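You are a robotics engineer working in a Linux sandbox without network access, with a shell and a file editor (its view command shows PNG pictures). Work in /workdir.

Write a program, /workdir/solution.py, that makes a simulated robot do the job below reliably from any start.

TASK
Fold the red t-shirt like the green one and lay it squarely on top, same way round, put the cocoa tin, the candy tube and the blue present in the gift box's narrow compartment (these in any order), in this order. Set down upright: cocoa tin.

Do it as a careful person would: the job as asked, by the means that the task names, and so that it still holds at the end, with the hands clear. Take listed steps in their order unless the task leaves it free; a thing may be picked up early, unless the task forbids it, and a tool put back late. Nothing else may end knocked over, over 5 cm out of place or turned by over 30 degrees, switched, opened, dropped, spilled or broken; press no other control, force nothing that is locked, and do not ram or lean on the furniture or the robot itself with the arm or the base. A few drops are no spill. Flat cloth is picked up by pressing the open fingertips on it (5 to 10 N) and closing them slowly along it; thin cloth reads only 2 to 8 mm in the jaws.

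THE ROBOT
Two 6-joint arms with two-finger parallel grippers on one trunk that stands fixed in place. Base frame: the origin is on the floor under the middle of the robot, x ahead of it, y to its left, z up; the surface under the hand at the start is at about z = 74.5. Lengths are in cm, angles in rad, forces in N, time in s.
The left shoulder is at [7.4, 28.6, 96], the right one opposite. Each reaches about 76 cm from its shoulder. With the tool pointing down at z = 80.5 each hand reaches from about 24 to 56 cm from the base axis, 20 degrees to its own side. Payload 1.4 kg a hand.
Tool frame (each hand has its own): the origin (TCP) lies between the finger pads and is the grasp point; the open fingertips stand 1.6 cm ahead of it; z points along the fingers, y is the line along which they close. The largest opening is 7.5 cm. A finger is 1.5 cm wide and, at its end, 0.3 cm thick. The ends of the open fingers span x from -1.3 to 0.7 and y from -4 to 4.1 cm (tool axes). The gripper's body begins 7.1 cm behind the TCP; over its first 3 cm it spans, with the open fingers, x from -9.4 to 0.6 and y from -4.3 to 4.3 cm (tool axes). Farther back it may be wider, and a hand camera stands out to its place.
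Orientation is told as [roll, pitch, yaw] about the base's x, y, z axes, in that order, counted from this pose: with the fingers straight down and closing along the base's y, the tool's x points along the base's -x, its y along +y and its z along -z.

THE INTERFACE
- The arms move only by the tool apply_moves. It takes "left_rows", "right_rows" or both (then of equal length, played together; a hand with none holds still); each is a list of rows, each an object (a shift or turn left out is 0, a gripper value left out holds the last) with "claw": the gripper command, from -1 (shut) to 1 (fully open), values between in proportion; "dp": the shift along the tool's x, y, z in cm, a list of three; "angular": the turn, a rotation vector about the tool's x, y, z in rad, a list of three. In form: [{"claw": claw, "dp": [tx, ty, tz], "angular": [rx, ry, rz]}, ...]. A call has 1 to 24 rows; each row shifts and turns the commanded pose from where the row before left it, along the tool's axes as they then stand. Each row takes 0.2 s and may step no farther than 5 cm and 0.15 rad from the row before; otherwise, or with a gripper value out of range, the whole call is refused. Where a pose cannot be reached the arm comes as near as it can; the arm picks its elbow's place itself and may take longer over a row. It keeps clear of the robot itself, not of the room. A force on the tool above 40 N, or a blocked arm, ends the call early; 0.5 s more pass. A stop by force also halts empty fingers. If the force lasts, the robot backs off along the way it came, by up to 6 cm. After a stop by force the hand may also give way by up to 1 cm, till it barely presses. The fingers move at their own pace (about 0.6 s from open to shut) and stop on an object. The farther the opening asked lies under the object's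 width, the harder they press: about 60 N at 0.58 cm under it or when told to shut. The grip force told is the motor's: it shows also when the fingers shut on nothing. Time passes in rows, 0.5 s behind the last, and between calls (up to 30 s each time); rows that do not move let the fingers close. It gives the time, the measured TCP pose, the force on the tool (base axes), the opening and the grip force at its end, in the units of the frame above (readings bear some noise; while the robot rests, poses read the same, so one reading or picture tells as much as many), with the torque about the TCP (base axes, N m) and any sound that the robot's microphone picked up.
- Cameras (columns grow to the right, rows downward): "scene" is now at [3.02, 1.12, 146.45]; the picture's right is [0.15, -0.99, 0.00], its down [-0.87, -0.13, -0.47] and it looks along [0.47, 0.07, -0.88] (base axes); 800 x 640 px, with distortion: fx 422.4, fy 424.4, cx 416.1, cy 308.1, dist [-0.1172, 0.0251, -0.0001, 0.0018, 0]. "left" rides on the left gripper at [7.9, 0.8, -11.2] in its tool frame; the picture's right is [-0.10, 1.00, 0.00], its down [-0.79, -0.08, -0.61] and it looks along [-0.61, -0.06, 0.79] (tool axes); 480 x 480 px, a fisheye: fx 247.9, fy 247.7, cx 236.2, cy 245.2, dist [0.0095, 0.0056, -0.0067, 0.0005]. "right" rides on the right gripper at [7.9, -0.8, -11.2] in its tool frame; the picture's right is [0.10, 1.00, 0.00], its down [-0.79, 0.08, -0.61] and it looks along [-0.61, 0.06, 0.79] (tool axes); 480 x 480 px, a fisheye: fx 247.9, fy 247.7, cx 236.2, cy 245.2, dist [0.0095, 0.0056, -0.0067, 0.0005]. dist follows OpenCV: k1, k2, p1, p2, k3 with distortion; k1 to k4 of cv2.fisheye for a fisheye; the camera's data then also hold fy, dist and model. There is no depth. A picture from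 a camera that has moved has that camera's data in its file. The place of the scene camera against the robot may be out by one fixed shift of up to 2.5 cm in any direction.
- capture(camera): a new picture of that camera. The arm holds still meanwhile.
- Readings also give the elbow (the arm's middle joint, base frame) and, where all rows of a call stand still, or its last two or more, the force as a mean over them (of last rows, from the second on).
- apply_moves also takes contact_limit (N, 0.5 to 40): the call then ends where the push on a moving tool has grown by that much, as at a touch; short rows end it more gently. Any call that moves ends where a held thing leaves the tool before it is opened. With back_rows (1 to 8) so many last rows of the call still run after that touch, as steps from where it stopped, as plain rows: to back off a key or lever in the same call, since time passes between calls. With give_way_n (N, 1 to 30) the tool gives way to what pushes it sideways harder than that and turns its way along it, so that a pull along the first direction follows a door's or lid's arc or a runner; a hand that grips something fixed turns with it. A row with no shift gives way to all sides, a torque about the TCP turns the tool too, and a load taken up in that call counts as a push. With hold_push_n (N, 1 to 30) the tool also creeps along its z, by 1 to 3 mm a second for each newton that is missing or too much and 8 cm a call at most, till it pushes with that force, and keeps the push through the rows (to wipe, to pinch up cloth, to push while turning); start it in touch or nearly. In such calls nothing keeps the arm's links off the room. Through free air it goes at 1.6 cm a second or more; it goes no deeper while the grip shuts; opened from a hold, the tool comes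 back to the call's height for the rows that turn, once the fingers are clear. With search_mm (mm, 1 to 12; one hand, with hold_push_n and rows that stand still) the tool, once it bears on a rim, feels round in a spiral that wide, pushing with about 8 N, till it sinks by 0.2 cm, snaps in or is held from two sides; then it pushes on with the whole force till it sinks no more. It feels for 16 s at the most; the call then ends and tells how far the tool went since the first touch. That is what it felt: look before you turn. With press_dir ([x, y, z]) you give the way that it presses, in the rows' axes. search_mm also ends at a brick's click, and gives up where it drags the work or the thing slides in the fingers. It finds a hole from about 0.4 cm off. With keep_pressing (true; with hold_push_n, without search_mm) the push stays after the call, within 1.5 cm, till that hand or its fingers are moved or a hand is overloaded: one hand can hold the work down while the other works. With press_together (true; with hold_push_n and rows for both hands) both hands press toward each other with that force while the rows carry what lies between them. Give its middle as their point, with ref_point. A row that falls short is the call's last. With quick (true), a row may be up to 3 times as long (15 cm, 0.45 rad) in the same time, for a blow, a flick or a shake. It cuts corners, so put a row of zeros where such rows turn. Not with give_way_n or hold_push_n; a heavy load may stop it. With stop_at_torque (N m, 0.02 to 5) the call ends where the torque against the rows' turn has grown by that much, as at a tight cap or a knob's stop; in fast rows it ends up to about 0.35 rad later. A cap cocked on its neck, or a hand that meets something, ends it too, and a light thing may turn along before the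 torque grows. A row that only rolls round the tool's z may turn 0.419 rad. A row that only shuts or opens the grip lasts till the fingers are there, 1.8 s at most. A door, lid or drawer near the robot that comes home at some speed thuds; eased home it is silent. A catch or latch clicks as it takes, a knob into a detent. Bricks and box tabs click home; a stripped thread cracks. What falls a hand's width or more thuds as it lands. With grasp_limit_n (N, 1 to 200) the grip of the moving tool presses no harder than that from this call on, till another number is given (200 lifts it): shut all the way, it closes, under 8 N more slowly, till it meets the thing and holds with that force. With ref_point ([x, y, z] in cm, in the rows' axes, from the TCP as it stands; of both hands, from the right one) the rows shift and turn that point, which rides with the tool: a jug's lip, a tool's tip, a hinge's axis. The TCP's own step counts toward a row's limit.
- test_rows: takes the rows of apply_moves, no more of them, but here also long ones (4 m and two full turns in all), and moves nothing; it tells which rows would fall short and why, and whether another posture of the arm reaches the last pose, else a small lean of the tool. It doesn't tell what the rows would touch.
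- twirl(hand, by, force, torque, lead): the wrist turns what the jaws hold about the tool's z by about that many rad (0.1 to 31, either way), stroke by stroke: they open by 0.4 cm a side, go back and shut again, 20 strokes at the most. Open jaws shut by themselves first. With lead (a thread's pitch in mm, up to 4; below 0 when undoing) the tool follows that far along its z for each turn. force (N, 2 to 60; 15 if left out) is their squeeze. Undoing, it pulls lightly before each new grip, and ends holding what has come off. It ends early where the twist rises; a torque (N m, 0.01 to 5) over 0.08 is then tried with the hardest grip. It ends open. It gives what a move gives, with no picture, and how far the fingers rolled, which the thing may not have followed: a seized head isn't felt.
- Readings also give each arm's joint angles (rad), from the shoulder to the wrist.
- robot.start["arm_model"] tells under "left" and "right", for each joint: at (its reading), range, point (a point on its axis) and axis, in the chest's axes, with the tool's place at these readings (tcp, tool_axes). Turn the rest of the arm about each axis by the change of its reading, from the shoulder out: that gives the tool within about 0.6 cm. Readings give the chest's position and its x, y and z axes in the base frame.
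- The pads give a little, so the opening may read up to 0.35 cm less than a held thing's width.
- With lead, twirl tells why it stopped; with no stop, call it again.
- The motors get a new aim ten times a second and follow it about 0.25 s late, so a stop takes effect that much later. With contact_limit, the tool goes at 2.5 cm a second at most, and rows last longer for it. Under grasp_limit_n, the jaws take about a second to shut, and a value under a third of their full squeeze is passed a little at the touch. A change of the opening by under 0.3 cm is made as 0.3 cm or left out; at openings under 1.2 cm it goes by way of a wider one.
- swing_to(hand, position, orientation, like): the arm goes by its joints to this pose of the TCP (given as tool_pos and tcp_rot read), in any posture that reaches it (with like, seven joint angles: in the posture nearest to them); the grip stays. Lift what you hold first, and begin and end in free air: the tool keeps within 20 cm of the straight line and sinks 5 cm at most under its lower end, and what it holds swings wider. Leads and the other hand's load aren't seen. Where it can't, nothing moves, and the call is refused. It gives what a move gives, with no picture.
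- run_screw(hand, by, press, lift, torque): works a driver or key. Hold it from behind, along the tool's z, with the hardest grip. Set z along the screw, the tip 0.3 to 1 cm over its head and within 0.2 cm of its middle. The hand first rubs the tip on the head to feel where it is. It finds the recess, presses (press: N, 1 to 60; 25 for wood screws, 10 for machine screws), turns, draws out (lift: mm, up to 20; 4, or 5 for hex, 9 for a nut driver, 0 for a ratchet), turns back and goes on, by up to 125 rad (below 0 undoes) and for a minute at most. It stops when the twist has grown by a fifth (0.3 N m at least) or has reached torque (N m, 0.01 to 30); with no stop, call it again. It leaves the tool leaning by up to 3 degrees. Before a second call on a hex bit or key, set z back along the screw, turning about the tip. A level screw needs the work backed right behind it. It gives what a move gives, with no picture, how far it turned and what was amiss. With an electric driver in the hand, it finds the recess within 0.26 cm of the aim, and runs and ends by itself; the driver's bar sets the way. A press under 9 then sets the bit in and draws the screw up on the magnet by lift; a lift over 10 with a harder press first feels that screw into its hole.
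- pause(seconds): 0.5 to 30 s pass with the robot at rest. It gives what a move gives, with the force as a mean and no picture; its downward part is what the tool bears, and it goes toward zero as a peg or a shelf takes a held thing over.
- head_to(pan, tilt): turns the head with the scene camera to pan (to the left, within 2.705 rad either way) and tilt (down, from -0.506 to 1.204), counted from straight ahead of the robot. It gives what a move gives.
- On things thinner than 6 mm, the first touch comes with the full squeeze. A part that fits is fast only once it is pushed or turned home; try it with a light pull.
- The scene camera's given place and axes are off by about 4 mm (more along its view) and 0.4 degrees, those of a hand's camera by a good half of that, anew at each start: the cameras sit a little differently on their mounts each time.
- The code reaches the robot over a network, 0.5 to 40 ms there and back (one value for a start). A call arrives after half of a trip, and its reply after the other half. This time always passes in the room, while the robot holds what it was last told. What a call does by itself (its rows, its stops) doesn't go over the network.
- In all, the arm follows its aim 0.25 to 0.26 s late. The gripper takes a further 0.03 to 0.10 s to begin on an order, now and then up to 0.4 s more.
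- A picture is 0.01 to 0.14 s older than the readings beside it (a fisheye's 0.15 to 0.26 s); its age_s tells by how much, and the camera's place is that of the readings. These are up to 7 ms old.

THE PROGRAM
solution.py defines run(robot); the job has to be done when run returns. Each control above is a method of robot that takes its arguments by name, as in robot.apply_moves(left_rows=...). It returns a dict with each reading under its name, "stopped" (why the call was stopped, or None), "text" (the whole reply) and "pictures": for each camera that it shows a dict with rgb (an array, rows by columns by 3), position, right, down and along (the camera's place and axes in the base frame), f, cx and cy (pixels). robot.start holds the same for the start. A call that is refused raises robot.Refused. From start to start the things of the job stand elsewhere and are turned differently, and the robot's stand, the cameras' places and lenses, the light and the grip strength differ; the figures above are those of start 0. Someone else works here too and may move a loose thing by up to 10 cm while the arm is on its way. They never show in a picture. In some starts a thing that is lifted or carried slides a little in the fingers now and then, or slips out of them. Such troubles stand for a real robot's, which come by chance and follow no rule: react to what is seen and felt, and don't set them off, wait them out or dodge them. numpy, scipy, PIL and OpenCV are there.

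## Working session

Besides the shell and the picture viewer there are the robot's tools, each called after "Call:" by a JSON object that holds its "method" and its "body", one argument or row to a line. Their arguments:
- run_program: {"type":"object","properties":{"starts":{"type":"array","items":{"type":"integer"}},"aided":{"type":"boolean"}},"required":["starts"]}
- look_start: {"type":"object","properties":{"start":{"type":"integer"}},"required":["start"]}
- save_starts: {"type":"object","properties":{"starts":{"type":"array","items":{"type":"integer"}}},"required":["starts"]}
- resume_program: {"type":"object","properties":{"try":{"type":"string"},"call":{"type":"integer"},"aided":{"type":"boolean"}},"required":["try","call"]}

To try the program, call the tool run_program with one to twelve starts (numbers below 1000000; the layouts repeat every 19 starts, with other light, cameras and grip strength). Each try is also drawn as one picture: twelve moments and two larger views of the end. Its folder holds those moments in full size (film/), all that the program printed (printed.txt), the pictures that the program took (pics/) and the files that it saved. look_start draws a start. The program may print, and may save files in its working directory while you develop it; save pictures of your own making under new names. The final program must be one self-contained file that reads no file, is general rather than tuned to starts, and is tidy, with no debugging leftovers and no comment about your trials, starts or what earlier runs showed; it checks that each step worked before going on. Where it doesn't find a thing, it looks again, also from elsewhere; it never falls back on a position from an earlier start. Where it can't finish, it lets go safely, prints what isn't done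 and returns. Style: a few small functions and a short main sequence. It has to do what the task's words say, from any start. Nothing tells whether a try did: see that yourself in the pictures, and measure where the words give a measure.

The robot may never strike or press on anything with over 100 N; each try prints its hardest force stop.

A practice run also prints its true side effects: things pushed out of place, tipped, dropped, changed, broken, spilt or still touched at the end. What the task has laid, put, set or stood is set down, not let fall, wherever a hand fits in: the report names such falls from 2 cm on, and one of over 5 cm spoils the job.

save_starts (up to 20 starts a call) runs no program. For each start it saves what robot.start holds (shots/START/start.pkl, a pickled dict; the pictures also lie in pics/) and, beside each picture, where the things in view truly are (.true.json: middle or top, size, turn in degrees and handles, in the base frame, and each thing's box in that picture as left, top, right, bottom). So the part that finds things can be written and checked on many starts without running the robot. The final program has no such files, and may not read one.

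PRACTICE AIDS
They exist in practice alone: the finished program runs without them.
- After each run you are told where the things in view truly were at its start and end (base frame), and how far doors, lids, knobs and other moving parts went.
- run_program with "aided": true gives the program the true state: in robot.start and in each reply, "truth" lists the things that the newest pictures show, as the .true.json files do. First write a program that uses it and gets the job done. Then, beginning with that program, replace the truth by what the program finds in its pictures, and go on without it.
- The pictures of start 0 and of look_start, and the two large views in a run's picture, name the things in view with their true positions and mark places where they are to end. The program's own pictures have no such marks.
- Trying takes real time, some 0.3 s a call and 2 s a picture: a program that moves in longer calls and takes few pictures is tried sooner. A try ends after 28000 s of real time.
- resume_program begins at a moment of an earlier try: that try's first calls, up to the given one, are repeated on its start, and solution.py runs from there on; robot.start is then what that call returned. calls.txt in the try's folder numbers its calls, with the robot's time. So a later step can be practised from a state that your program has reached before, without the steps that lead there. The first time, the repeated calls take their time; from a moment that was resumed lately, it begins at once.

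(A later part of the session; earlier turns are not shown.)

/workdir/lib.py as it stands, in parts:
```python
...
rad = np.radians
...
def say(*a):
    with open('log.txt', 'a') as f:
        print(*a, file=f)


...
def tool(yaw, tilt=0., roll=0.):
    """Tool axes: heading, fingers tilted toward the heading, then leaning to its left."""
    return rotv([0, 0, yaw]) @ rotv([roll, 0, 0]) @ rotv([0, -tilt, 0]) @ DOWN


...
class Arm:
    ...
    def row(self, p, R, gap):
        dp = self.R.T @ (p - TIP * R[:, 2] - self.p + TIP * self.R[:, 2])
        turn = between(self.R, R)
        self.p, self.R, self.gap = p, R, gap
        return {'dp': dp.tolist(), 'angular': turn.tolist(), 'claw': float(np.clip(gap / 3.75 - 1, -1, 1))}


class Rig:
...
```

View /workdir/v/b.png

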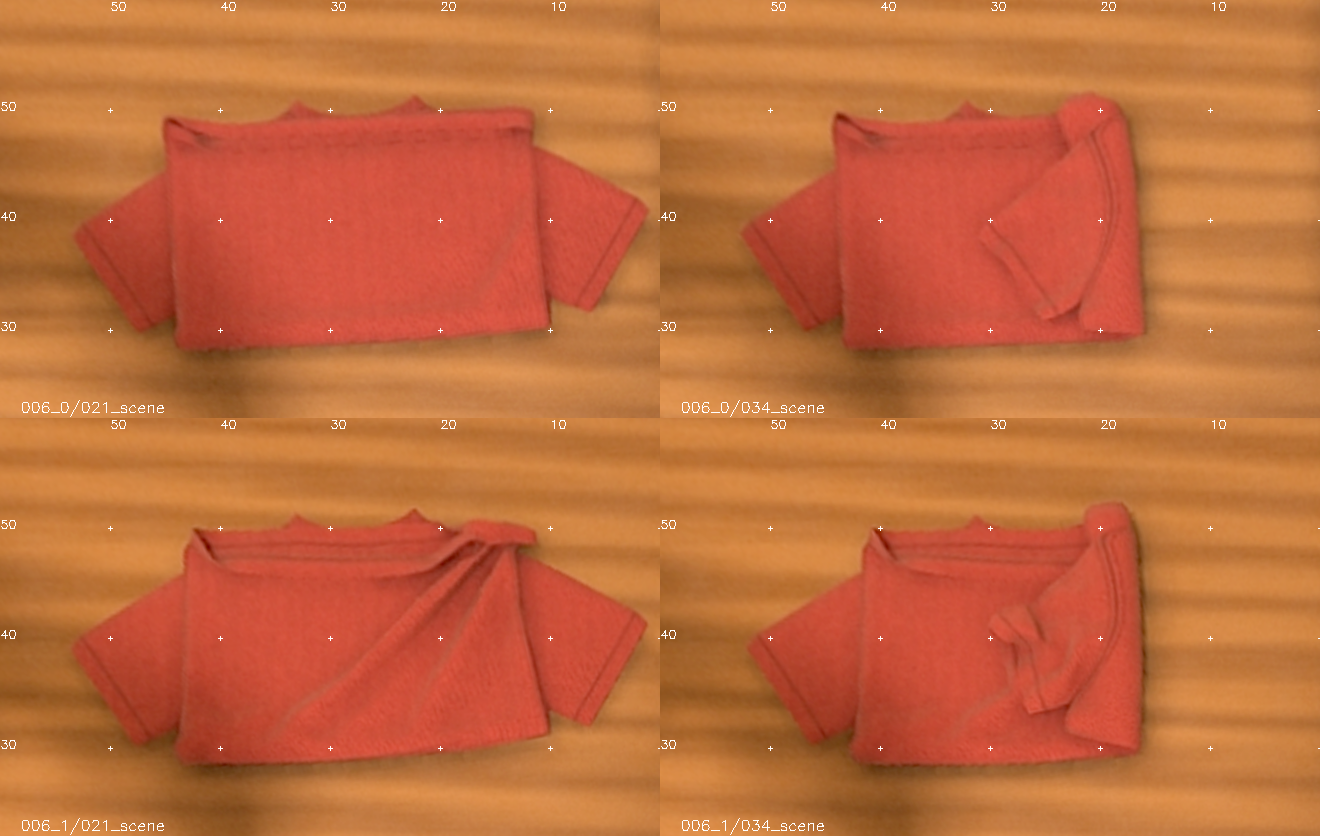

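```bash
cd /workdir && ls -la && cat lib.py
```

```text
total 96
drwxr-xr-x  7 agent agent  4096 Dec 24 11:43 .
drwxr-xr-x 22 root  root   4096 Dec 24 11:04 ..
-rw-r--r--  1 agent agent   697 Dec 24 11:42 camerr.py
-rw-r--r--  1 agent agent  1419 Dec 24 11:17 exp1.py
-rw-r--r--  1 agent agent  2932 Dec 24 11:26 exp2.py
-rw-r--r--  1 agent agent  4689 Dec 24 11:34 exp3.py
-rw-r--r--  1 agent agent   980 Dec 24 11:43 exp4.py
-rw-r--r--  1 agent agent  1530 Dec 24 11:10 kin.py
-rw-r--r--  1 agent agent  9200 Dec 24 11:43 lib.py
-rw-r--r--  1 agent agent   524 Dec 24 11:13 mont.py
-rw-r--r--  1 agent agent   635 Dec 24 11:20 ort.py
drwxr-xr-x  2 agent agent  4096 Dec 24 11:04 pics
drwxr-xr-x 11 agent agent  4096 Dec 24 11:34 runs
drwxr-xr-x 21 agent agent  4096 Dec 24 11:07 shots
-rw-r--r--  1 agent agent 10180 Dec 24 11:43 solution.py
drwxr-xr-x  3 agent agent  4096 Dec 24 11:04 start0
-rw-r--r--  1 agent agent  1510 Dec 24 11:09 tl.py
drwxr-xr-x  2 agent agent  4096 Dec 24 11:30 v
import numpy as np
import cv2
from scipy.spatial.transform import Rotation as Rot

TABLE = 74.5
BASE = {'left': np.array([6., 30.]), 'right': np.array([6., -30.])}
DOWN = np.diag([-1., 1., -1.])
UP = np.array([0., 0., 1.])
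TIP = 1.6
STIFFNESS = 100 * np.array([80., 80, 80, 10, 10, 10])
rad = np.radians


class Trouble(Exception):
    pass


def say(*a):
    with open('log.txt', 'a') as f:
        print(*a, file=f)


def rotv(v):
    return Rot.from_rotvec(v).as_matrix()


def between(R, S):
    return Rot.from_matrix(R.T @ S).as_rotvec()


def tool(yaw, tilt=0., roll=0.):
    """Tool axes: heading, fingers tilted toward the heading, then leaning to its left."""
    return rotv([0, 0, yaw]) @ rotv([roll, 0, 0]) @ rotv([0, -tilt, 0]) @ DOWN


def unit(a):
    return np.array([np.cos(a), np.sin(a)])


def heading(v):
    return np.arctan2(v[1], v[0])


def xyz(xy, z):
    return np.array([xy[0], xy[1], z], float)


def posture(side, p, R):
    """The joints' places and axes for this pose, and how far (rad) they stay from their ends."""
    wrist = p - 4.4 * R[:, 0] - (16.6 + TIP) * R[:, 2]
    out = xyz(unit(heading(wrist[:2] - BASE[side])), 0)
    across = np.cross(UP, out)
    lean = np.arctan2(R[:, 2] @ out, R[2, 2]) % (2 * np.pi)
    shoulder = xyz(BASE[side], 96) + 2 * out
    fourth = wrist - 7.4 * (np.sin(lean) * out + np.cos(lean) * UP)
    r, z = (fourth - shoulder) @ out, fourth[2] - 96
    c = (r * r + z * z - 26.4 ** 2 - 25.2 ** 2) / (2 * 26.4 * 25.2)
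    bend = np.arccos(np.clip(c, -1, 1))
    upper = np.arctan2(r, z) - np.arctan2(25.2 * np.sin(bend), 26.4 + 25.2 * np.cos(bend))
    elbow = shoulder + 26.4 * (np.sin(upper) * out + np.cos(upper) * UP)
    fifth = np.cos(lean) * out - np.sin(lean) * UP
    twist = np.arctan2(fifth @ R[:, 1], fifth @ R[:, 0])
    room = min(bend - .25 - max(c - 1, 0), 1.536 - abs(lean - upper - bend - .24), 2.059 - abs(twist), 2.81 - bend)
    return (np.array([shoulder - 2 * out, shoulder, elbow, fourth, wrist, wrist]),
            np.array([UP, across, across, across, fifth, R[:, 2]]), room)


def slack(side, p, R):
    return posture(side, p, R)[2]


def within_reach(side, p, R, margin=.12):
    """R, leant outward no more than the arm needs to reach p."""
    across = xyz(unit(heading(p[:2] - BASE[side]) - np.pi / 2), 0)
    best = -9, R
    for a in rad(np.arange(0, 95, 1.5)):
        S = rotv(across * a) @ R
        room = slack(side, p, S)
        if room >= margin:
            return S
        if room > best[0]:
            best = room, S
    return best[1]


def pushing(side, p, R, force):
    """The pose to command so that the soft arm, held at p and R, pushes with that force."""
    places, axes, _ = posture(side, p, R)
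    levers = np.cross(axes, p - places)
    give = levers @ force / STIFFNESS
    return p + give @ levers, rotv(give @ axes) @ R


class Frame:
    def __init__(self, o, yaw):
        self.o, self.yaw, self.u, self.v = np.array(o[:2], float), yaw, unit(yaw), unit(yaw + np.pi / 2)

    def __call__(self, u, v, z=None):
        p = self.o + u * self.u + v * self.v
        return p if z is None else xyz(p, z)

    def local(self, p):
        d = np.asarray(p)[..., :2] - self.o
        return np.stack([d @ self.u, d @ self.v], -1)


class Arm:
    """One arm; poses are those of the point between the fingertips."""

    def __init__(self, side, start):
        self.side = side
        self.read(start)
        self.p, self.R, self.gap = self.at.copy(), self.Rat.copy(), self.width

    def read(self, r):
        s = self.side
        self.Rat = Rot.from_euler('xyz', r[s + '_tcp_rot']).as_matrix() @ DOWN
        self.at = np.array(r[s + '_tool_pos']) + TIP * self.Rat[:, 2]
        self.width, self.force = r[s + '_width'], np.array(r[s + '_force'])
        self.grip = r[s + '_grip_force']

    def row(self, p, R, gap):
        dp = self.R.T @ (p - TIP * R[:, 2] - self.p + TIP * self.R[:, 2])
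        turn = between(self.R, R)
        self.p, self.R, self.gap = p, R, gap
        return {'dp': dp.tolist(), 'angular': turn.tolist(), 'claw': float(np.clip(gap / 3.75 - 1, -1, 1))}


class Rig:
    def __init__(self, robot):
        self.robot = robot
        self.L, self.R = Arm('left', robot.start), Arm('right', robot.start)
        self.last = robot.start

    def take(self, r):
        self.last = r
        self.L.read(r)
        self.R.read(r)
        return r

    def move(self, ways, step=3., turn=.13, rows=1, **opts):
        """ways: {arm: [(point, axes, gap), ...]}; None keeps a value."""
        plan = {a: [] for a in ways}
        cur = {a: (a.p, a.R, a.gap) for a in ways}
        for i in range(len(next(iter(ways.values())))):
            nxt = {a: tuple(c if w is None else w for w, c in zip(tuple(ways[a][i]) + (None,) * 2, cur[a])) for a in ways}
            rv = {a: between(cur[a][1], nxt[a][1]) for a in ways}
            n = int(np.ceil(max(max(np.linalg.norm(nxt[a][0] - cur[a][0]) / step, np.linalg.norm(rv[a]) / turn, rows) for a in ways)))
            for a in ways:
                (p, R, g), (q, _, h) = cur[a], nxt[a]
                plan[a] += [(p + (q - p) * t, R @ rotv(rv[a] * t), g + (h - g) * t) for t in np.arange(1, n + 1) / n]
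            cur = nxt
        total = len(next(iter(plan.values())))
        for k in range(0, total, 24):
            r = self.take(self.robot.apply_moves(**{a.side + '_rows': [a.row(*s) for s in plan[a][k:k + 24]] for a in ways}, **opts))
            short = [k + ': ' + v for k, v in r.items() if 'out of reach' in k]
            if r['stopped'] or short:
                for a in ways:
                    a.p, a.R = a.at.copy(), a.Rat.copy()
                if short or 'as was asked' not in r['stopped']:
                    self.log('TROUBLE')
                    raise Trouble(r['stopped'] or short[0])
                break
        return r

    def go(self, ways, step=3., margin=.12, **opts):
        """Like move, but each pose on the way is leant as its reach needs."""
        fine = {a: [] for a in ways}
        cur = {a: (a.p, a.R) for a in ways}
        for i in range(len(next(iter(ways.values())))):
            rv = {a: between(cur[a][1], ways[a][i][1]) for a in ways}
            n = int(np.ceil(max(max(np.linalg.norm(ways[a][i][0] - cur[a][0]) / step, np.linalg.norm(rv[a]) / .125, 1) for a in ways)))
            for a in ways:
                (p, R), w = cur[a], ways[a][i]
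                for t in np.arange(1, n + 1) / n:
                    q = p + (w[0] - p) * t
                    fine[a].append((q, within_reach(a.side, q, R @ rotv(rv[a] * t), margin)) + tuple(w[2:]))
                cur[a] = w[:2]
        return self.move(fine, step=step * 1.01, **opts)

    def settle(self, goals, n=1, tol=.25):
        """Shifts the command until the measured points are at the goals."""
        for _ in range(n):
            off = {a: g - a.at for a, g in goals.items()}
            if max(np.linalg.norm(o) for o in off.values()) < tol:
                break
            self.move({a: [(a.p + .8 * np.clip(o, -2, 2),)] for a, o in off.items()}, rows=2)

    def log(self, name, arms=None):
        say('%-7s t=%.0f' % (name, self.last['t']), ' | '.join('%s %s d%s r%s F%s w %.2f g %.0f' % (
            a.side[0], a.at.round(1), (a.p - a.at).round(1), np.degrees(a.R @ between(a.R, a.Rat)).round(0), a.force.round(0), a.width, a.grip) for a in arms or (self.L, self.R)))

    def snap(self, *cams):
        for c in cams:
            r = self.robot.capture(camera=c)
        return r

    def pinch(self, spots, gap=3., force=7, z=TABLE + .3, look=False):
        """spots: {arm: (xy, axes)}"""
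        self.move({a: [(xyz(p, z + 5), R, gap), (xyz(p, z + 1.8),)] for a, (p, R) in spots.items()})
        self.settle({a: xyz(p, z + 1.8) for a, (p, R) in spots.items()})
        self.log('hover', spots)
        self.move({a: [(xyz(a.p, z - .3), R), pushing(a.side, xyz(a.p, z), R, -force * UP)] for a, (p, R) in spots.items()}, step=.7)
        self.log('down', spots)
        if look:
            self.snap(*[a.side for a in spots])
        self.move({a: [(None, None, 0.)] for a in spots}, rows=2)
        self.log('shut', spots)
        self.move({a: [(xyz(p, z + 2.5), R)] for a, (p, R) in spots.items()}, step=1.5)
        self.log('raised', spots)

    def park(self, arms=None):
        homes = {self.L: (xyz((22, 50), 98), tool(rad(50))), self.R: (xyz((24, -30), 100), tool(0))}
        self.go({a: [homes[a]] for a in arms or homes}, step=4.5)


def truth(r, name):
    return next(t for t in r['truth'] if t['name'].startswith(name))


def shirt_frame(r):
    c = np.array(truth(r, 'red')['own_corners'])[:, :2]
    return Frame((c[0] + c[1]) / 2, heading(c[1] - c[0]) - np.pi / 2)


def upper_frame(r):
    c = np.array(truth(r, 'red')['own_corners'])[:, :2]
    yaw = heading(c[2] - c[3]) - np.pi / 2
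    return Frame((c[2] + c[3]) / 2 - 34.7 * unit(yaw), yaw)


def true_frame(r, name):
    b = truth(r, name)
    return Frame(b['centre'], rad(b['yaw'] + 90))


def tilted(side, p, yaw, roll=0., margin=.2):
    return next((tool(yaw, rad(t), roll) for t in range(0, 45) if slack(side, xyz(p, 79), tool(yaw, rad(t), roll)) > margin), tool(yaw, rad(45), roll))
```

```bash
cd /workdir && cat exp3.py && echo ------------- && cat exp4.py && ls runs && cat runs/006*0/calls.txt
```

```text
def shirt_frame(r):
    c = np.array(truth(r, 'red')['own_corners'])[:, :2]
    return Frame((c[0] + c[1]) / 2, heading(c[1] - c[0]) - np.pi / 2)

def upper_frame(r):
    c = np.array(truth(r, 'red')['own_corners'])[:, :2]
    yaw = heading(c[2] - c[3]) - np.pi / 2
    return Frame((c[2] + c[3]) / 2 - 34.7 * unit(yaw), yaw)

def tilted(side, p, yaw, roll=0., margin=.2):
    return next((tool(yaw, rad(t), roll) for t in range(0, 45) if slack(side, xyz(p, 80), tool(yaw, rad(t), roll)) > margin), tool(yaw, rad(45), roll))

def half_fold(g, S, box):
    L, R = g.L, g.R
    edge = min(S(0, 16.6)[0], S(0, -16.6)[0]) - 1
    V = {L: 14.8, R: -14.8}
    g.go({L: [(S(2, 14, 86), tool(S.yaw + rad(80)))], R: [(xyz((28, -5), 92), tool(rad(45), rad(10)))]}, step=4.5)
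    g.go({R: [(S(2, -14, 84), tool(S.yaw + rad(85), rad(15)))]}, step=4.5)
    spots = {a: (S(.7, V[a] - .5 * (a is R)), tilted(a.side, S(.7, V[a]), S.yaw + rad(90))) for a in (L, R)}
    g.pinch(spots, gap=3.6)
    by = box(-7, 12.5)[1]
    xf = max(30, edge)
    T = Frame((xf - 22, max(by + 28, S(22, 0)[1] - 10)), 0.)
    say('target', T.o)
    Y = lambda f, roll=0: tool(f.yaw + rad(90), 0, rad(roll))
    g.go({a: [(S(.7, V[a], 80), spots[a][1]), (T(15, V[a], 88), Y(T)), (T(13.5, V[a], TABLE + 23), Y(T))] for a in (L, R)}, step=2.5)
    g.log('up'); r = g.snap('scene')
    U = upper_frame(r); say('upper', U.o, np.degrees(U.yaw))
    g.go({a: [(U(21, V[a], TABLE + 19), Y(U)), (U(31, V[a], TABLE + 11), Y(U, 15)), (U(38.5, V[a], TABLE + 4.5), Y(U, 30)), (U(40.5, V[a], TABLE + 2), Y(U, 30))] for a in (L, R)}, step=2.5)
    g.settle({a: U(40.5, V[a], TABLE + 2) for a in (L, R)}, n=1)
    g.log('there'); g.snap('left', 'right')
    g.move({a: [(None, None, 2.5)] for a in (L, R)})
    g.go({L: [(L.p + xyz(U.u * 2, 1.5), L.R), (L.p + xyz(U.u * 2, 8), L.R)], R: [(R.p - 3 * R.R[:, 2] + UP, R.R), (R.p - 5 * R.R[:, 2] + 6 * UP, R.R)]}, step=1.5)
    g.go({L: [(L.p + 8 * UP, tool(rad(40)))], R: [(R.p + [-10, -12, 10], tool(rad(40)))]}, step=4.5)
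    g.park()
    return g.snap('scene')

def side_fold(g, U):
    L = g.L
    p = U(31, -23.2 + 1.2)
    g.go({L: [(xyz(p, 86), tool(U.yaw - rad(20)))]}, step=4.5)
    g.pinch({L: (p, tool(U.yaw - rad(20)))}, gap=3.6)
    g.go({L: [(U(31, -20.5, TABLE + 5), tool(U.yaw - rad(10), 0, rad(10))), (U(31, -16, TABLE + 9.5), tool(U.yaw, 0, rad(5))), (U(31, -9.4, TABLE + 11), tool(U.yaw)),
              (U(31, -3, TABLE + 7.5), tool(U.yaw, 0, rad(-15))), (U(31, .5, TABLE + 2.5), tool(U.yaw + rad(10), 0, rad(-35)))]}, step=2)
    g.log('there')
    g.move({L: [(None, None, 2.5)]})
    g.go({L: [(L.p + xyz(U.v * 3, .7), L.R), (L.p + xyz(U.v * 4, 8), L.R)]}, step=1.5)
    g.park()
    return g.snap('scene')

def lay(g, U, G):
    """G: green centre frame"""
    L, R = g.L, g.R
    A = {L: 40., R: 25.}
    mid = 33.5
    g.go({L: [(U(A[L], -9, 86), tool(U.yaw))], R: [(xyz((26, -5), 90), tool(rad(30), rad(10)))]}, step=4.5)
    Rr = within_reach('right', U(A[R], -9, 80), tool(U.yaw + rad(10), 0, rad(15)), .2)
    g.go({R: [(U(A[R], -9, 84), Rr)]}, step=4.5)
    spots = {L: (U(A[L], -9), tilted('left', U(A[L], -9), U.yaw, rad(8))), R: (U(A[R], -9), Rr)}
    g.pinch(spots, gap=5., z=TABLE + .5)
    g.snap('left', 'right')
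    g.go({a: [(U(A[a], -8, 80), spots[a][1]), (U(A[a], -5, 92), tool(U.yaw))] for a in (L, R)}, step=2)
    g.log('lifted'); g.snap('left', 'right')
    z0 = 77.
    W = lambda v, h, roll=0: {a: (G(A[a] - mid, v, z0 + h), tool(G.yaw, rad(25) * (a is R), rad(roll))) for a in (L, R)}
    way = lambda *ws: {a: [w[a] for w in ws] for a in (L, R)}
    g.go(way({a: (U(A[a], -5, 110), tool(U.yaw, rad(25))) for a in (L, R)}, W(7.5, 34)), step=2.5)
    g.log('over'); g.snap('scene', 'right')
    g.go(way(W(6.5, 32), W(-8.5, 17)), step=1.5)
    g.settle({a: w[0] for a, w in W(-8.5, 17).items()}, n=1)
    g.log('hinge'); g.snap('scene', 'right')
    g.go(way(W(-8, 15.5), W(0, 10, -10), W(6, 4.5, -25), W(7.5, 2.5, -30)), step=1.5)
    g.settle({a: w[0] for a, w in W(7.5, 2.5).items()}, n=1)
    g.log('laid'); g.snap('left', 'right')
    g.move({a: [(None, None, 3.)] for a in (L, R)})
    g.go({a: [(a.p + xyz(G.v * 2.5, 1.5), a.R), (a.p + xyz(G.v * 3, 9), a.R)] for a in (L, R)}, step=1.5)
    g.park()
    return g.snap('scene')

def run(robot):
    g = Rig(robot)
    b = truth(robot.start, 'flat gift')
    box = Frame(b['centre'], rad(b['yaw'] + 90))
    b = truth(robot.start, 'folded green')
    G = Frame(b['centre'], rad(b['yaw'] + 90))
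    r = half_fold(g, shirt_frame(robot.start), box)
    say(truth(r, 'red'))
    U = upper_frame(r)
    r = side_fold(g, U)
    say(truth(r, 'red'))
    r = lay(g, U, G)
    say(truth(r, 'red'))
-------------

def run(robot):
    g = Rig(robot); L = g.L
    U = Frame((6.49, 26.06), rad(2.6)); G = Frame((42.9, -13.9), rad(1))
    A = 32.5
    g.park([g.R])
    g.go({L: [(U(A, -9, 86), tool(U.yaw))]}, step=4.5)
    g.pinch({L: (U(A, -8.8), tool(U.yaw, 0, rad(-6)))}, gap=6., z=TABLE + .5, look=True)
    g.snap('left')
    g.go({L: [(U(A, -5, 92), tool(U.yaw))]}, step=2)
    g.snap('scene', 'right')
    z0 = 77.
    W = lambda v, h, roll=0: (G(A - 33.5, v, z0 + h), tool(G.yaw, 0, rad(roll)))
    g.go({L: [(U(A, -5, 110), tool(U.yaw, rad(25))), W(7.5, 34)]}, step=2.5)
    g.log('over'); g.snap('scene', 'right')
    g.go({L: [W(6.5, 32), W(-8.5, 17)]}, step=1.5)
    g.log('hinge'); g.snap('scene')
    g.go({L: [W(-8, 15.5), W(0, 10, -10), W(6, 4.5, -25), W(7.5, 2.5, -30)]}, step=1.5)
    g.log('laid')
    g.move({L: [(None, None, 3.)]})
    g.go({L: [(L.p + xyz(G.v * 2.5, 1.5), L.R), (L.p + xyz(G.v * 3, 9), L.R)]}, step=1.5)
    g.park()
    say(truth(g.snap('scene'), 'red'))
002_start0
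003_start0
004_start0
005_start0
005_start1
005_start3
006_start0
006_start1
006_start3
1 3.0 s apply_moves
2 4.8 s apply_moves
3 6.1 s apply_moves
4 7.0 s apply_moves
5 8.5 s apply_moves
6 15.8 s apply_moves
7 18.8 s apply_moves
8 18.8 s capture
9 22.6 s apply_moves
10 23.6 s apply_moves
11 23.6 s capture
12 23.6 s capture
13 24.5 s apply_moves
14 26.7 s apply_moves
15 29.4 s apply_moves
16 31.7 s apply_moves
17 31.7 s capture
18 34.5 s apply_moves
19 35.8 s apply_moves
20 36.7 s apply_moves
21 38.3 s apply_moves
22 50.0 s apply_moves
23 54.6 s apply_moves
24 55.5 s apply_moves
25 57.6 s apply_moves
26 59.8 s apply_moves
27 59.8 s capture
28 62.4 s apply_moves
29 64.1 s apply_moves
30 65.4 s apply_moves
31 66.5 s apply_moves
32 67.4 s apply_moves
33 69.5 s apply_moves
34 69.5 s capture
35 69.5 s capture
36 72.3 s apply_moves
37 72.3 s capture
38 72.4 s capture
39 73.2 s apply_moves
40 73.2 s capture
41 73.2 s capture
42 78.5 s apply_moves
43 81.3 s apply_moves
44 81.3 s capture
45 81.4 s capture
46 87.4 s apply_moves
47 90.3 s apply_moves
48 91.2 s apply_moves
49 91.2 s capture
50 91.3 s capture
51 92.2 s apply_moves
52 93.3 s apply_moves
53 94.3 s apply_moves
54 94.3 s capture
```

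Call:
{"method": "resume_program", "body": {
  "try": "006_start0",
  "call": 27,
  "aided": true
}}

```text
start 0: the program ran to its end; ended at 98 s after 22 calls; force stops 0; side effects: none; picture: runs/007_start0/film.png
truly, at the start (base frame, cm): red t-shirt middle [45.0, 32.1, 74.7], its own corners (two of the hem, then the upper outer ends) [[21.6, 15.8, 74.7], [22.1, 49.1, 74.7], [56.9, 57.1, 74.8], [56.1, 6.7, 74.8]], the middle of its top edge [65.3, 31.8, 74.7], 100% lying open; cocoa tin middle [37.2, -37.6, 77.5], turned -13.0 degrees; gift box's narrow compartment top [61.1, -13.6, 74.9], turned -89.0 degrees; candy tube middle [28.7, -40.2, 78.2], turned 169.0 degrees; blue present middle [52.3, -39.6, 76.3], turned -17.0 degrees; folded green t-shirt middle [42.9, -13.9, 75.9], turned -89.0 degrees; flat gift box middle [47.8, -13.8, 76.0], turned -89.0 degrees
truly, at the end (base frame, cm): red t-shirt middle [43.4, -9.4, 78.9], its own corners (two of the hem, then the upper outer ends) [[51.0, -4.3, 75.0], [53.7, -10.1, 77.8], [48.7, -4.5, 76.5], [42.0, -11.1, 79.3]], the middle of its top edge [50.6, -9.9, 83.6], 21% lying open; cocoa tin middle [37.2, -37.6, 77.5], turned -13.0 degrees; gift box's narrow compartment top [61.1, -13.6, 74.9], turned -89.0 degrees; candy tube middle [28.7, -40.2, 78.2], turned 169.0 degrees; blue present middle [52.3, -39.6, 76.3], turned -17.0 degrees; folded green t-shirt middle [42.9, -13.9, 75.9], turned -89.0 degrees; flat gift box middle [47.8, -13.8, 76.0], turned -89.0 degrees
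```

View /workdir/start0/pics/000_scene.png

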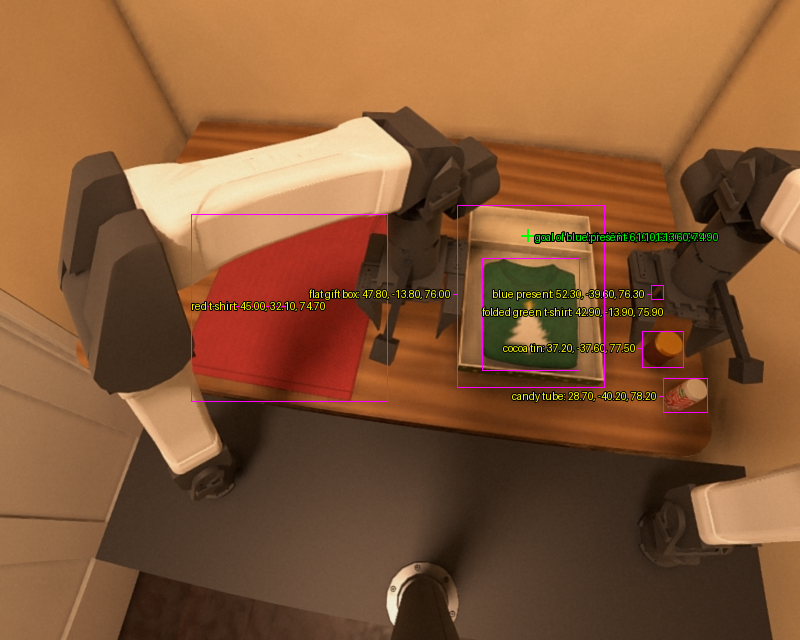

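View /workdir/runs/007_start0/film.png

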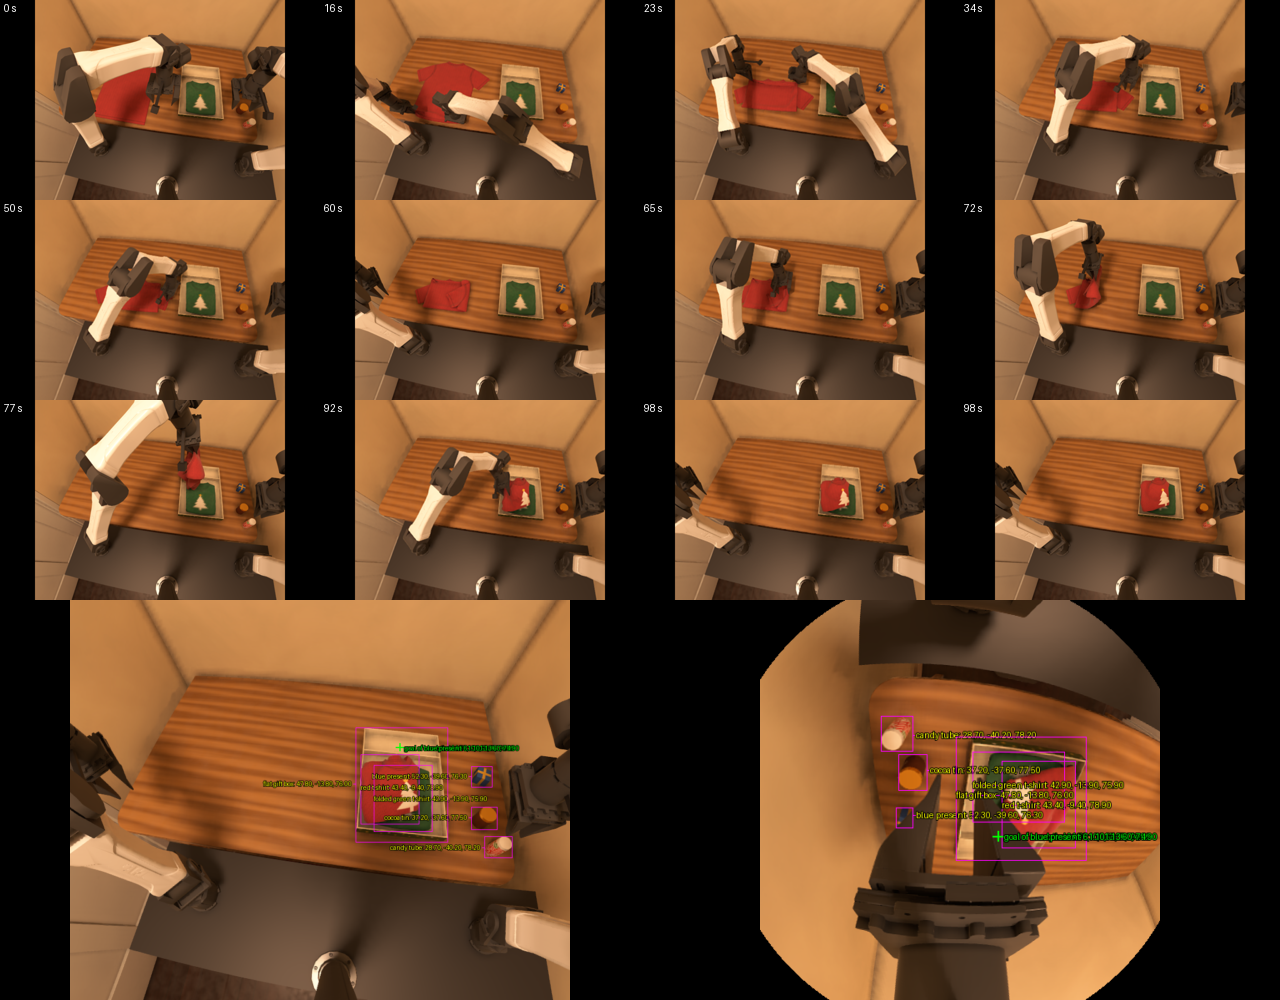

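```bash
cd /workdir && cat runs/007_start0/log.txt; ls runs/007_start0/pics runs/007_start0/film; cat mont.py ort.py
```

```text
hover   t=66 l [39.4 19.2 76.8] d[ 0.1 -1.1 -0.8] r[ 2. -0.  1.] F[-1. -0.  0.] w 5.99 g 0
down    t=67 l [39.5 19.2 75.2] d[-0.5 -0.5 -1.6] r[ 1. -1.  2.] F[ 0. -1.  5.] w 5.99 g 0
shut    t=69 l [39.5 19.3 75.2] d[-0.5 -0.6 -1.5] r[ 1. -1.  2.] F[1. 0. 8.] w 0.78 g 47
raised  t=70 l [39.1 19.5 76.5] d[ 0.3 -0.8  1. ] r[2. 1. 1.] F[ 1.  0. -2.] w 0.78 g 47
over    t=77 l [ 42.2  -5.1 110.1] d[-0.5 -1.3  0.9] r[4. 1. 2.] F[-1.  1. -0.] w 0.76 g 45 | r [ 24.  -30.3 100.2] d[ 0.   0.3 -0.2] r[ 0. -1.  1.] F[ 1. -1.  0.] w 2.49 g 0
hinge   t=82 l [ 43.  -20.7  93. ] d[-1.  -1.7  1. ] r[4. 1. 2.] F[-4.  5. -2.] w 0.76 g 45 | r [ 23.9 -30.3 100.2] d[ 0.1  0.3 -0.2] r[ 0. -1.  1.] F[ 2. -1.  1.] w 2.49 g 0
laid    t=87 l [41.2 -6.1 78.8] d[ 0.5 -0.3  0.7] r[2. 2. 1.] F[ 3. -3.  2.] w 0.76 g 45 | r [ 23.9 -30.3 100.2] d[ 0.1  0.3 -0.2] r[ 0. -1.  1.] F[1. 0. 1.] w 2.49 g 0
{'name': 'red t-shirt', 'centre': [43.4, -9.4, 78.9], 'corners': [[51.7, -2.6, 75.9], [31.3, -4.7, 77.6], [37.2, -18.3, 77.8], [52.3, -15.7, 79.7]], 'top_z': 83.8, 'own_corners': [[51.0, -4.3, 75.0], [53.7, -10.1, 77.8], [48.7, -4.5, 76.5], [42.0, -11.1, 79.3]], 'lies_open': 0.21, 'neck': [50.6, -9.9, 83.6]}
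runs/007_start0/film:
00_0s.png
01_16s.png
02_23s.png
03_34s.png
04_50s.png
05_60s.png
06_65s.png
07_72s.png
08_77s.png
09_92s.png
10_98s.png
11_98s.png

runs/007_start0/pics:
035_scene.json
035_scene.png
042_left.json
042_left.png
046_left.json
046_left.png
048_scene.json
048_scene.png
049_right.json
049_right.png
051_scene.json
051_scene.png
052_right.json
052_right.png
054_scene.json
054_scene.png
061_scene.json
061_scene.png
import sys,cv2,numpy as np,glob
# mont.py out cols size files...
out,cols,h=sys.argv[1],int(sys.argv[2]),int(sys.argv[3])
ims=[]
for f in sys.argv[4:]:
    im=cv2.imread(f); im=cv2.resize(im,(int(im.shape[1]*h/im.shape[0]),h),interpolation=cv2.INTER_AREA)
    cv2.putText(im,f.split('/')[-1][:-4],(3,14),0,0.5,(255,255,255),1); ims.append(im)
rows=[np.hstack(ims[i:i+cols]) for i in range(0,len(ims),cols)]
w=max(r.shape[1] for r in rows)
cv2.imwrite(out,np.vstack([np.pad(r,((0,0),(0,w-r.shape[1]),(0,0))) for r in rows]))
import sys
from tl import *
# ort.py out cols scale x0 x1 y0 y1 z files
out,cols,s=sys.argv[1],int(sys.argv[2]),float(sys.argv[3]); x0,x1,y0,y1,z=map(float,sys.argv[4:9])
ims=[]
for f in sys.argv[9:]:
    im=ortho(load(f),z,(x0,x1),(y0,y1),s)
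    im=np.clip(255*(im/255.)**0.7*1.1,0,255).astype(np.uint8)
    cv2.putText(im,f.split('/')[-3][:3]+'_'+f.split('/')[-3][9:]+'/'+f.split('/')[-1][:-4],(20,im.shape[0]-6),0,0.5,(255,255,255),1); ims.append(im)
rows=[np.hstack(ims[i:i+cols]) for i in range(0,len(ims),cols)]
w=max(r.shape[1] for r in rows)
cv2.imwrite(out,np.vstack([np.pad(r,((0,0),(0,w-r.shape[1]),(0,0))) for r in rows]))
```

```bash
cd /workdir && P=runs/007_start0/pics && python -c "
import cv2,numpy as np
ims=[]
for f,box in [('035_scene',(220,200,620,460)),('048_scene',(220,200,620,460)),('051_scene',(300,100,700,360)),('061_scene',(330,190,730,450))]:
    im=cv2.imread('$P/'+f+'.png')[box[1]:box[3],box[0]:box[2]]
    im=cv2.resize(im,None,fx=1.6,fy=1.6,interpolation=cv2.INTER_CUBIC); ims.append(np.clip(255*(im/255.)**.75*1.1,0,255).astype('uint8'))
a=np.vstack([np.hstack(ims[:2]),np.hstack(ims[2:])])
b=np.hstack([cv2.resize(cv2.imread('$P/'+f+'.png'),(426,426)) for f in ['046_left','049_right','052_right']])
cv2.imwrite('v/a.png',np.vstack([a,np.pad(b,((0,0),(0,a.shape[1]-b.shape[1]),(0,0)))]))
"
```

```text
(no output)
```

View /workdir/v/a.png

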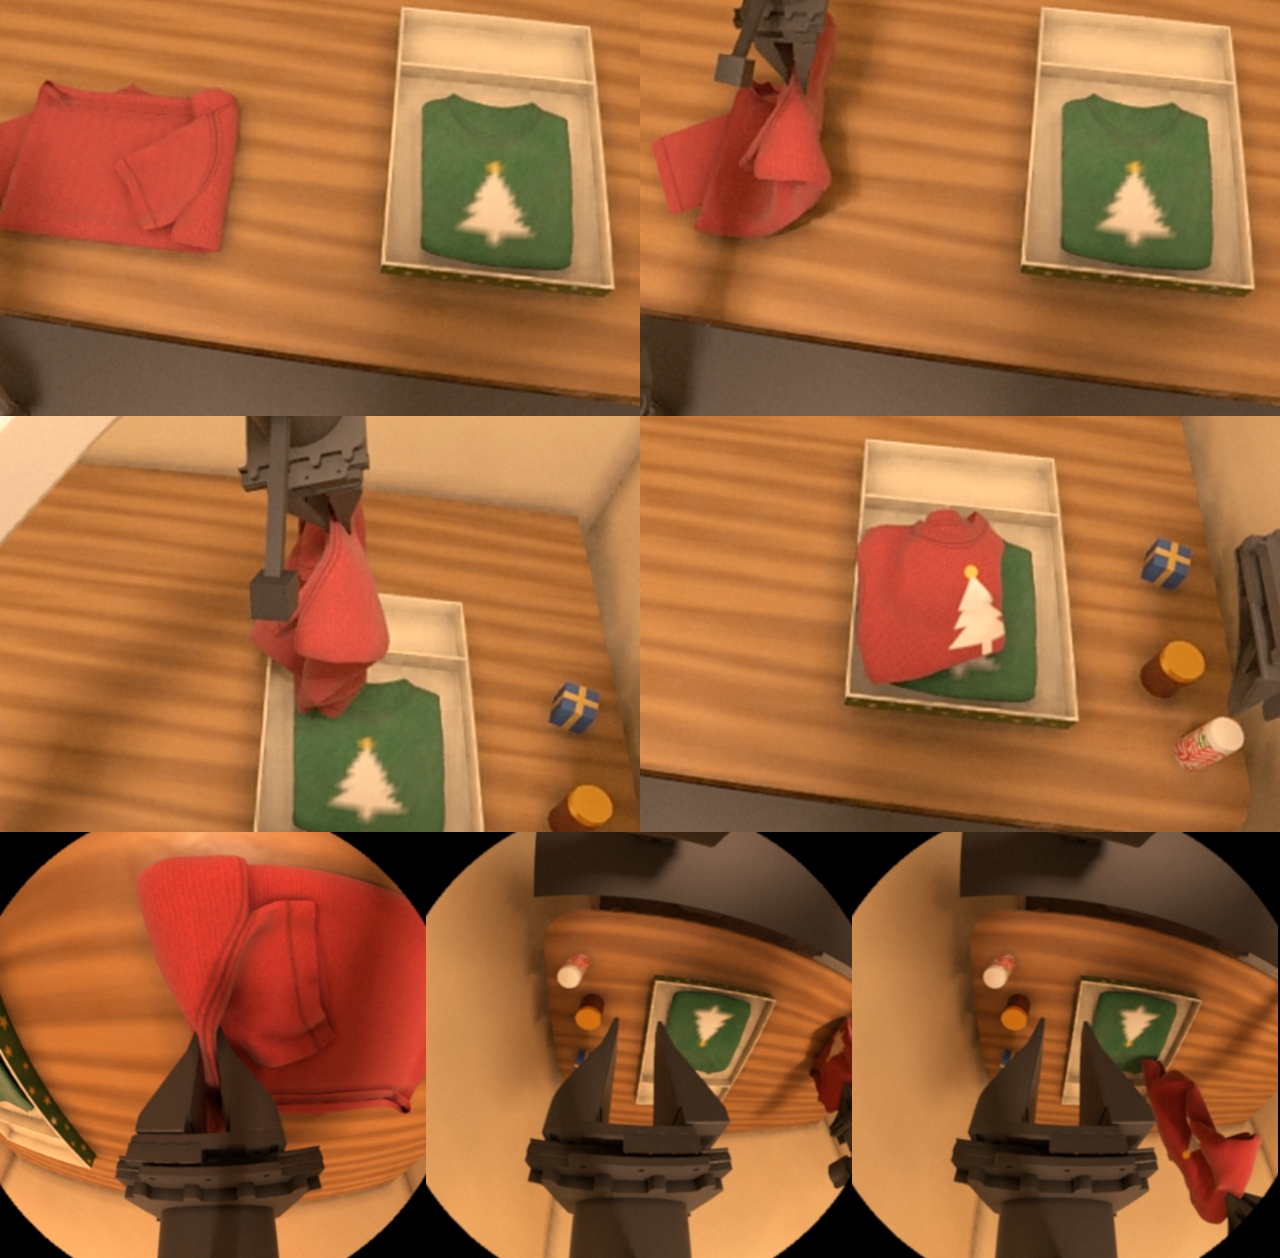

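```bash
cd /workdir
cat > exp5.py <<'E'

def probe(g, poses):
    keep = {a: (a.p, a.R, a.gap) for a in poses}
    rows = {a.side + '_rows': [a.row(p, R, 0.) for p, R in poses[a]] for a in poses}
    for a in poses:
        a.p, a.R, a.gap = keep[a]
    return g.robot.test_rows(**rows)

def run(robot):
    g = Rig(robot); L, R = g.L, g.R
    say({k: v for k, v in robot.start.items() if k not in ('pictures', 'truth', 'text', 'arm_model')})
    for RL, RR in [(tool(0), tool(0)), (tool(rad(-25), rad(-10)), tool(rad(-10), 0, rad(35)))]:
        c = np.array([34., 0, 90])
        d = [24] + list(range(23, 5, -1))
        r = probe(g, {L: [(c + [0, 20, 0], RL)] + [(c + [12, 0, 0], RL) for k in d], R: [(c + [-10, -20, 0], RR)] + [(c + [12 - k, 0, 0], RR) for k in d]})
        say(r)
E
cat lib.py exp5.py > solution.py
```

```text
(no output)
```

Call:
{"method": "run_program", "body": {
  "starts": [0],
  "aided": true
}}

```text
start 0: the program ran to its end; ended at 0 s after 2 calls; force stops 0; side effects: none; picture: runs/008_start0/film.png
truly, at the start (base frame, cm): red t-shirt middle [45.0, 32.1, 74.7], its own corners (two of the hem, then the upper outer ends) [[21.6, 15.8, 74.7], [22.1, 49.1, 74.7], [56.9, 57.1, 74.8], [56.1, 6.7, 74.8]], the middle of its top edge [65.3, 31.8, 74.7], 100% lying open; cocoa tin middle [37.2, -37.6, 77.5], turned -13.0 degrees; gift box's narrow compartment top [61.1, -13.6, 74.9], turned -89.0 degrees; candy tube middle [28.7, -40.2, 78.2], turned 169.0 degrees; blue present middle [52.3, -39.6, 76.3], turned -17.0 degrees; folded green t-shirt middle [42.9, -13.9, 75.9], turned -89.0 degrees; flat gift box middle [47.8, -13.8, 76.0], turned -89.0 degrees
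truly, at the end (base frame, cm): red t-shirt middle [45.0, 32.1, 74.7], its own corners (two of the hem, then the upper outer ends) [[21.6, 15.8, 74.7], [22.1, 49.1, 74.7], [56.9, 57.1, 74.8], [56.1, 6.7, 74.8]], the middle of its top edge [65.3, 31.8, 74.7], 100% lying open; cocoa tin middle [37.2, -37.6, 77.5], turned -13.0 degrees; gift box's narrow compartment top [61.1, -13.6, 74.9], turned -89.0 degrees; candy tube middle [28.7, -40.2, 78.2], turned 169.0 degrees; blue present middle [52.3, -39.6, 76.3], turned -17.0 degrees; folded green t-shirt middle [42.9, -13.9, 75.9], turned -89.0 degrees; flat gift box middle [47.8, -13.8, 76.0], turned -89.0 degrees
```

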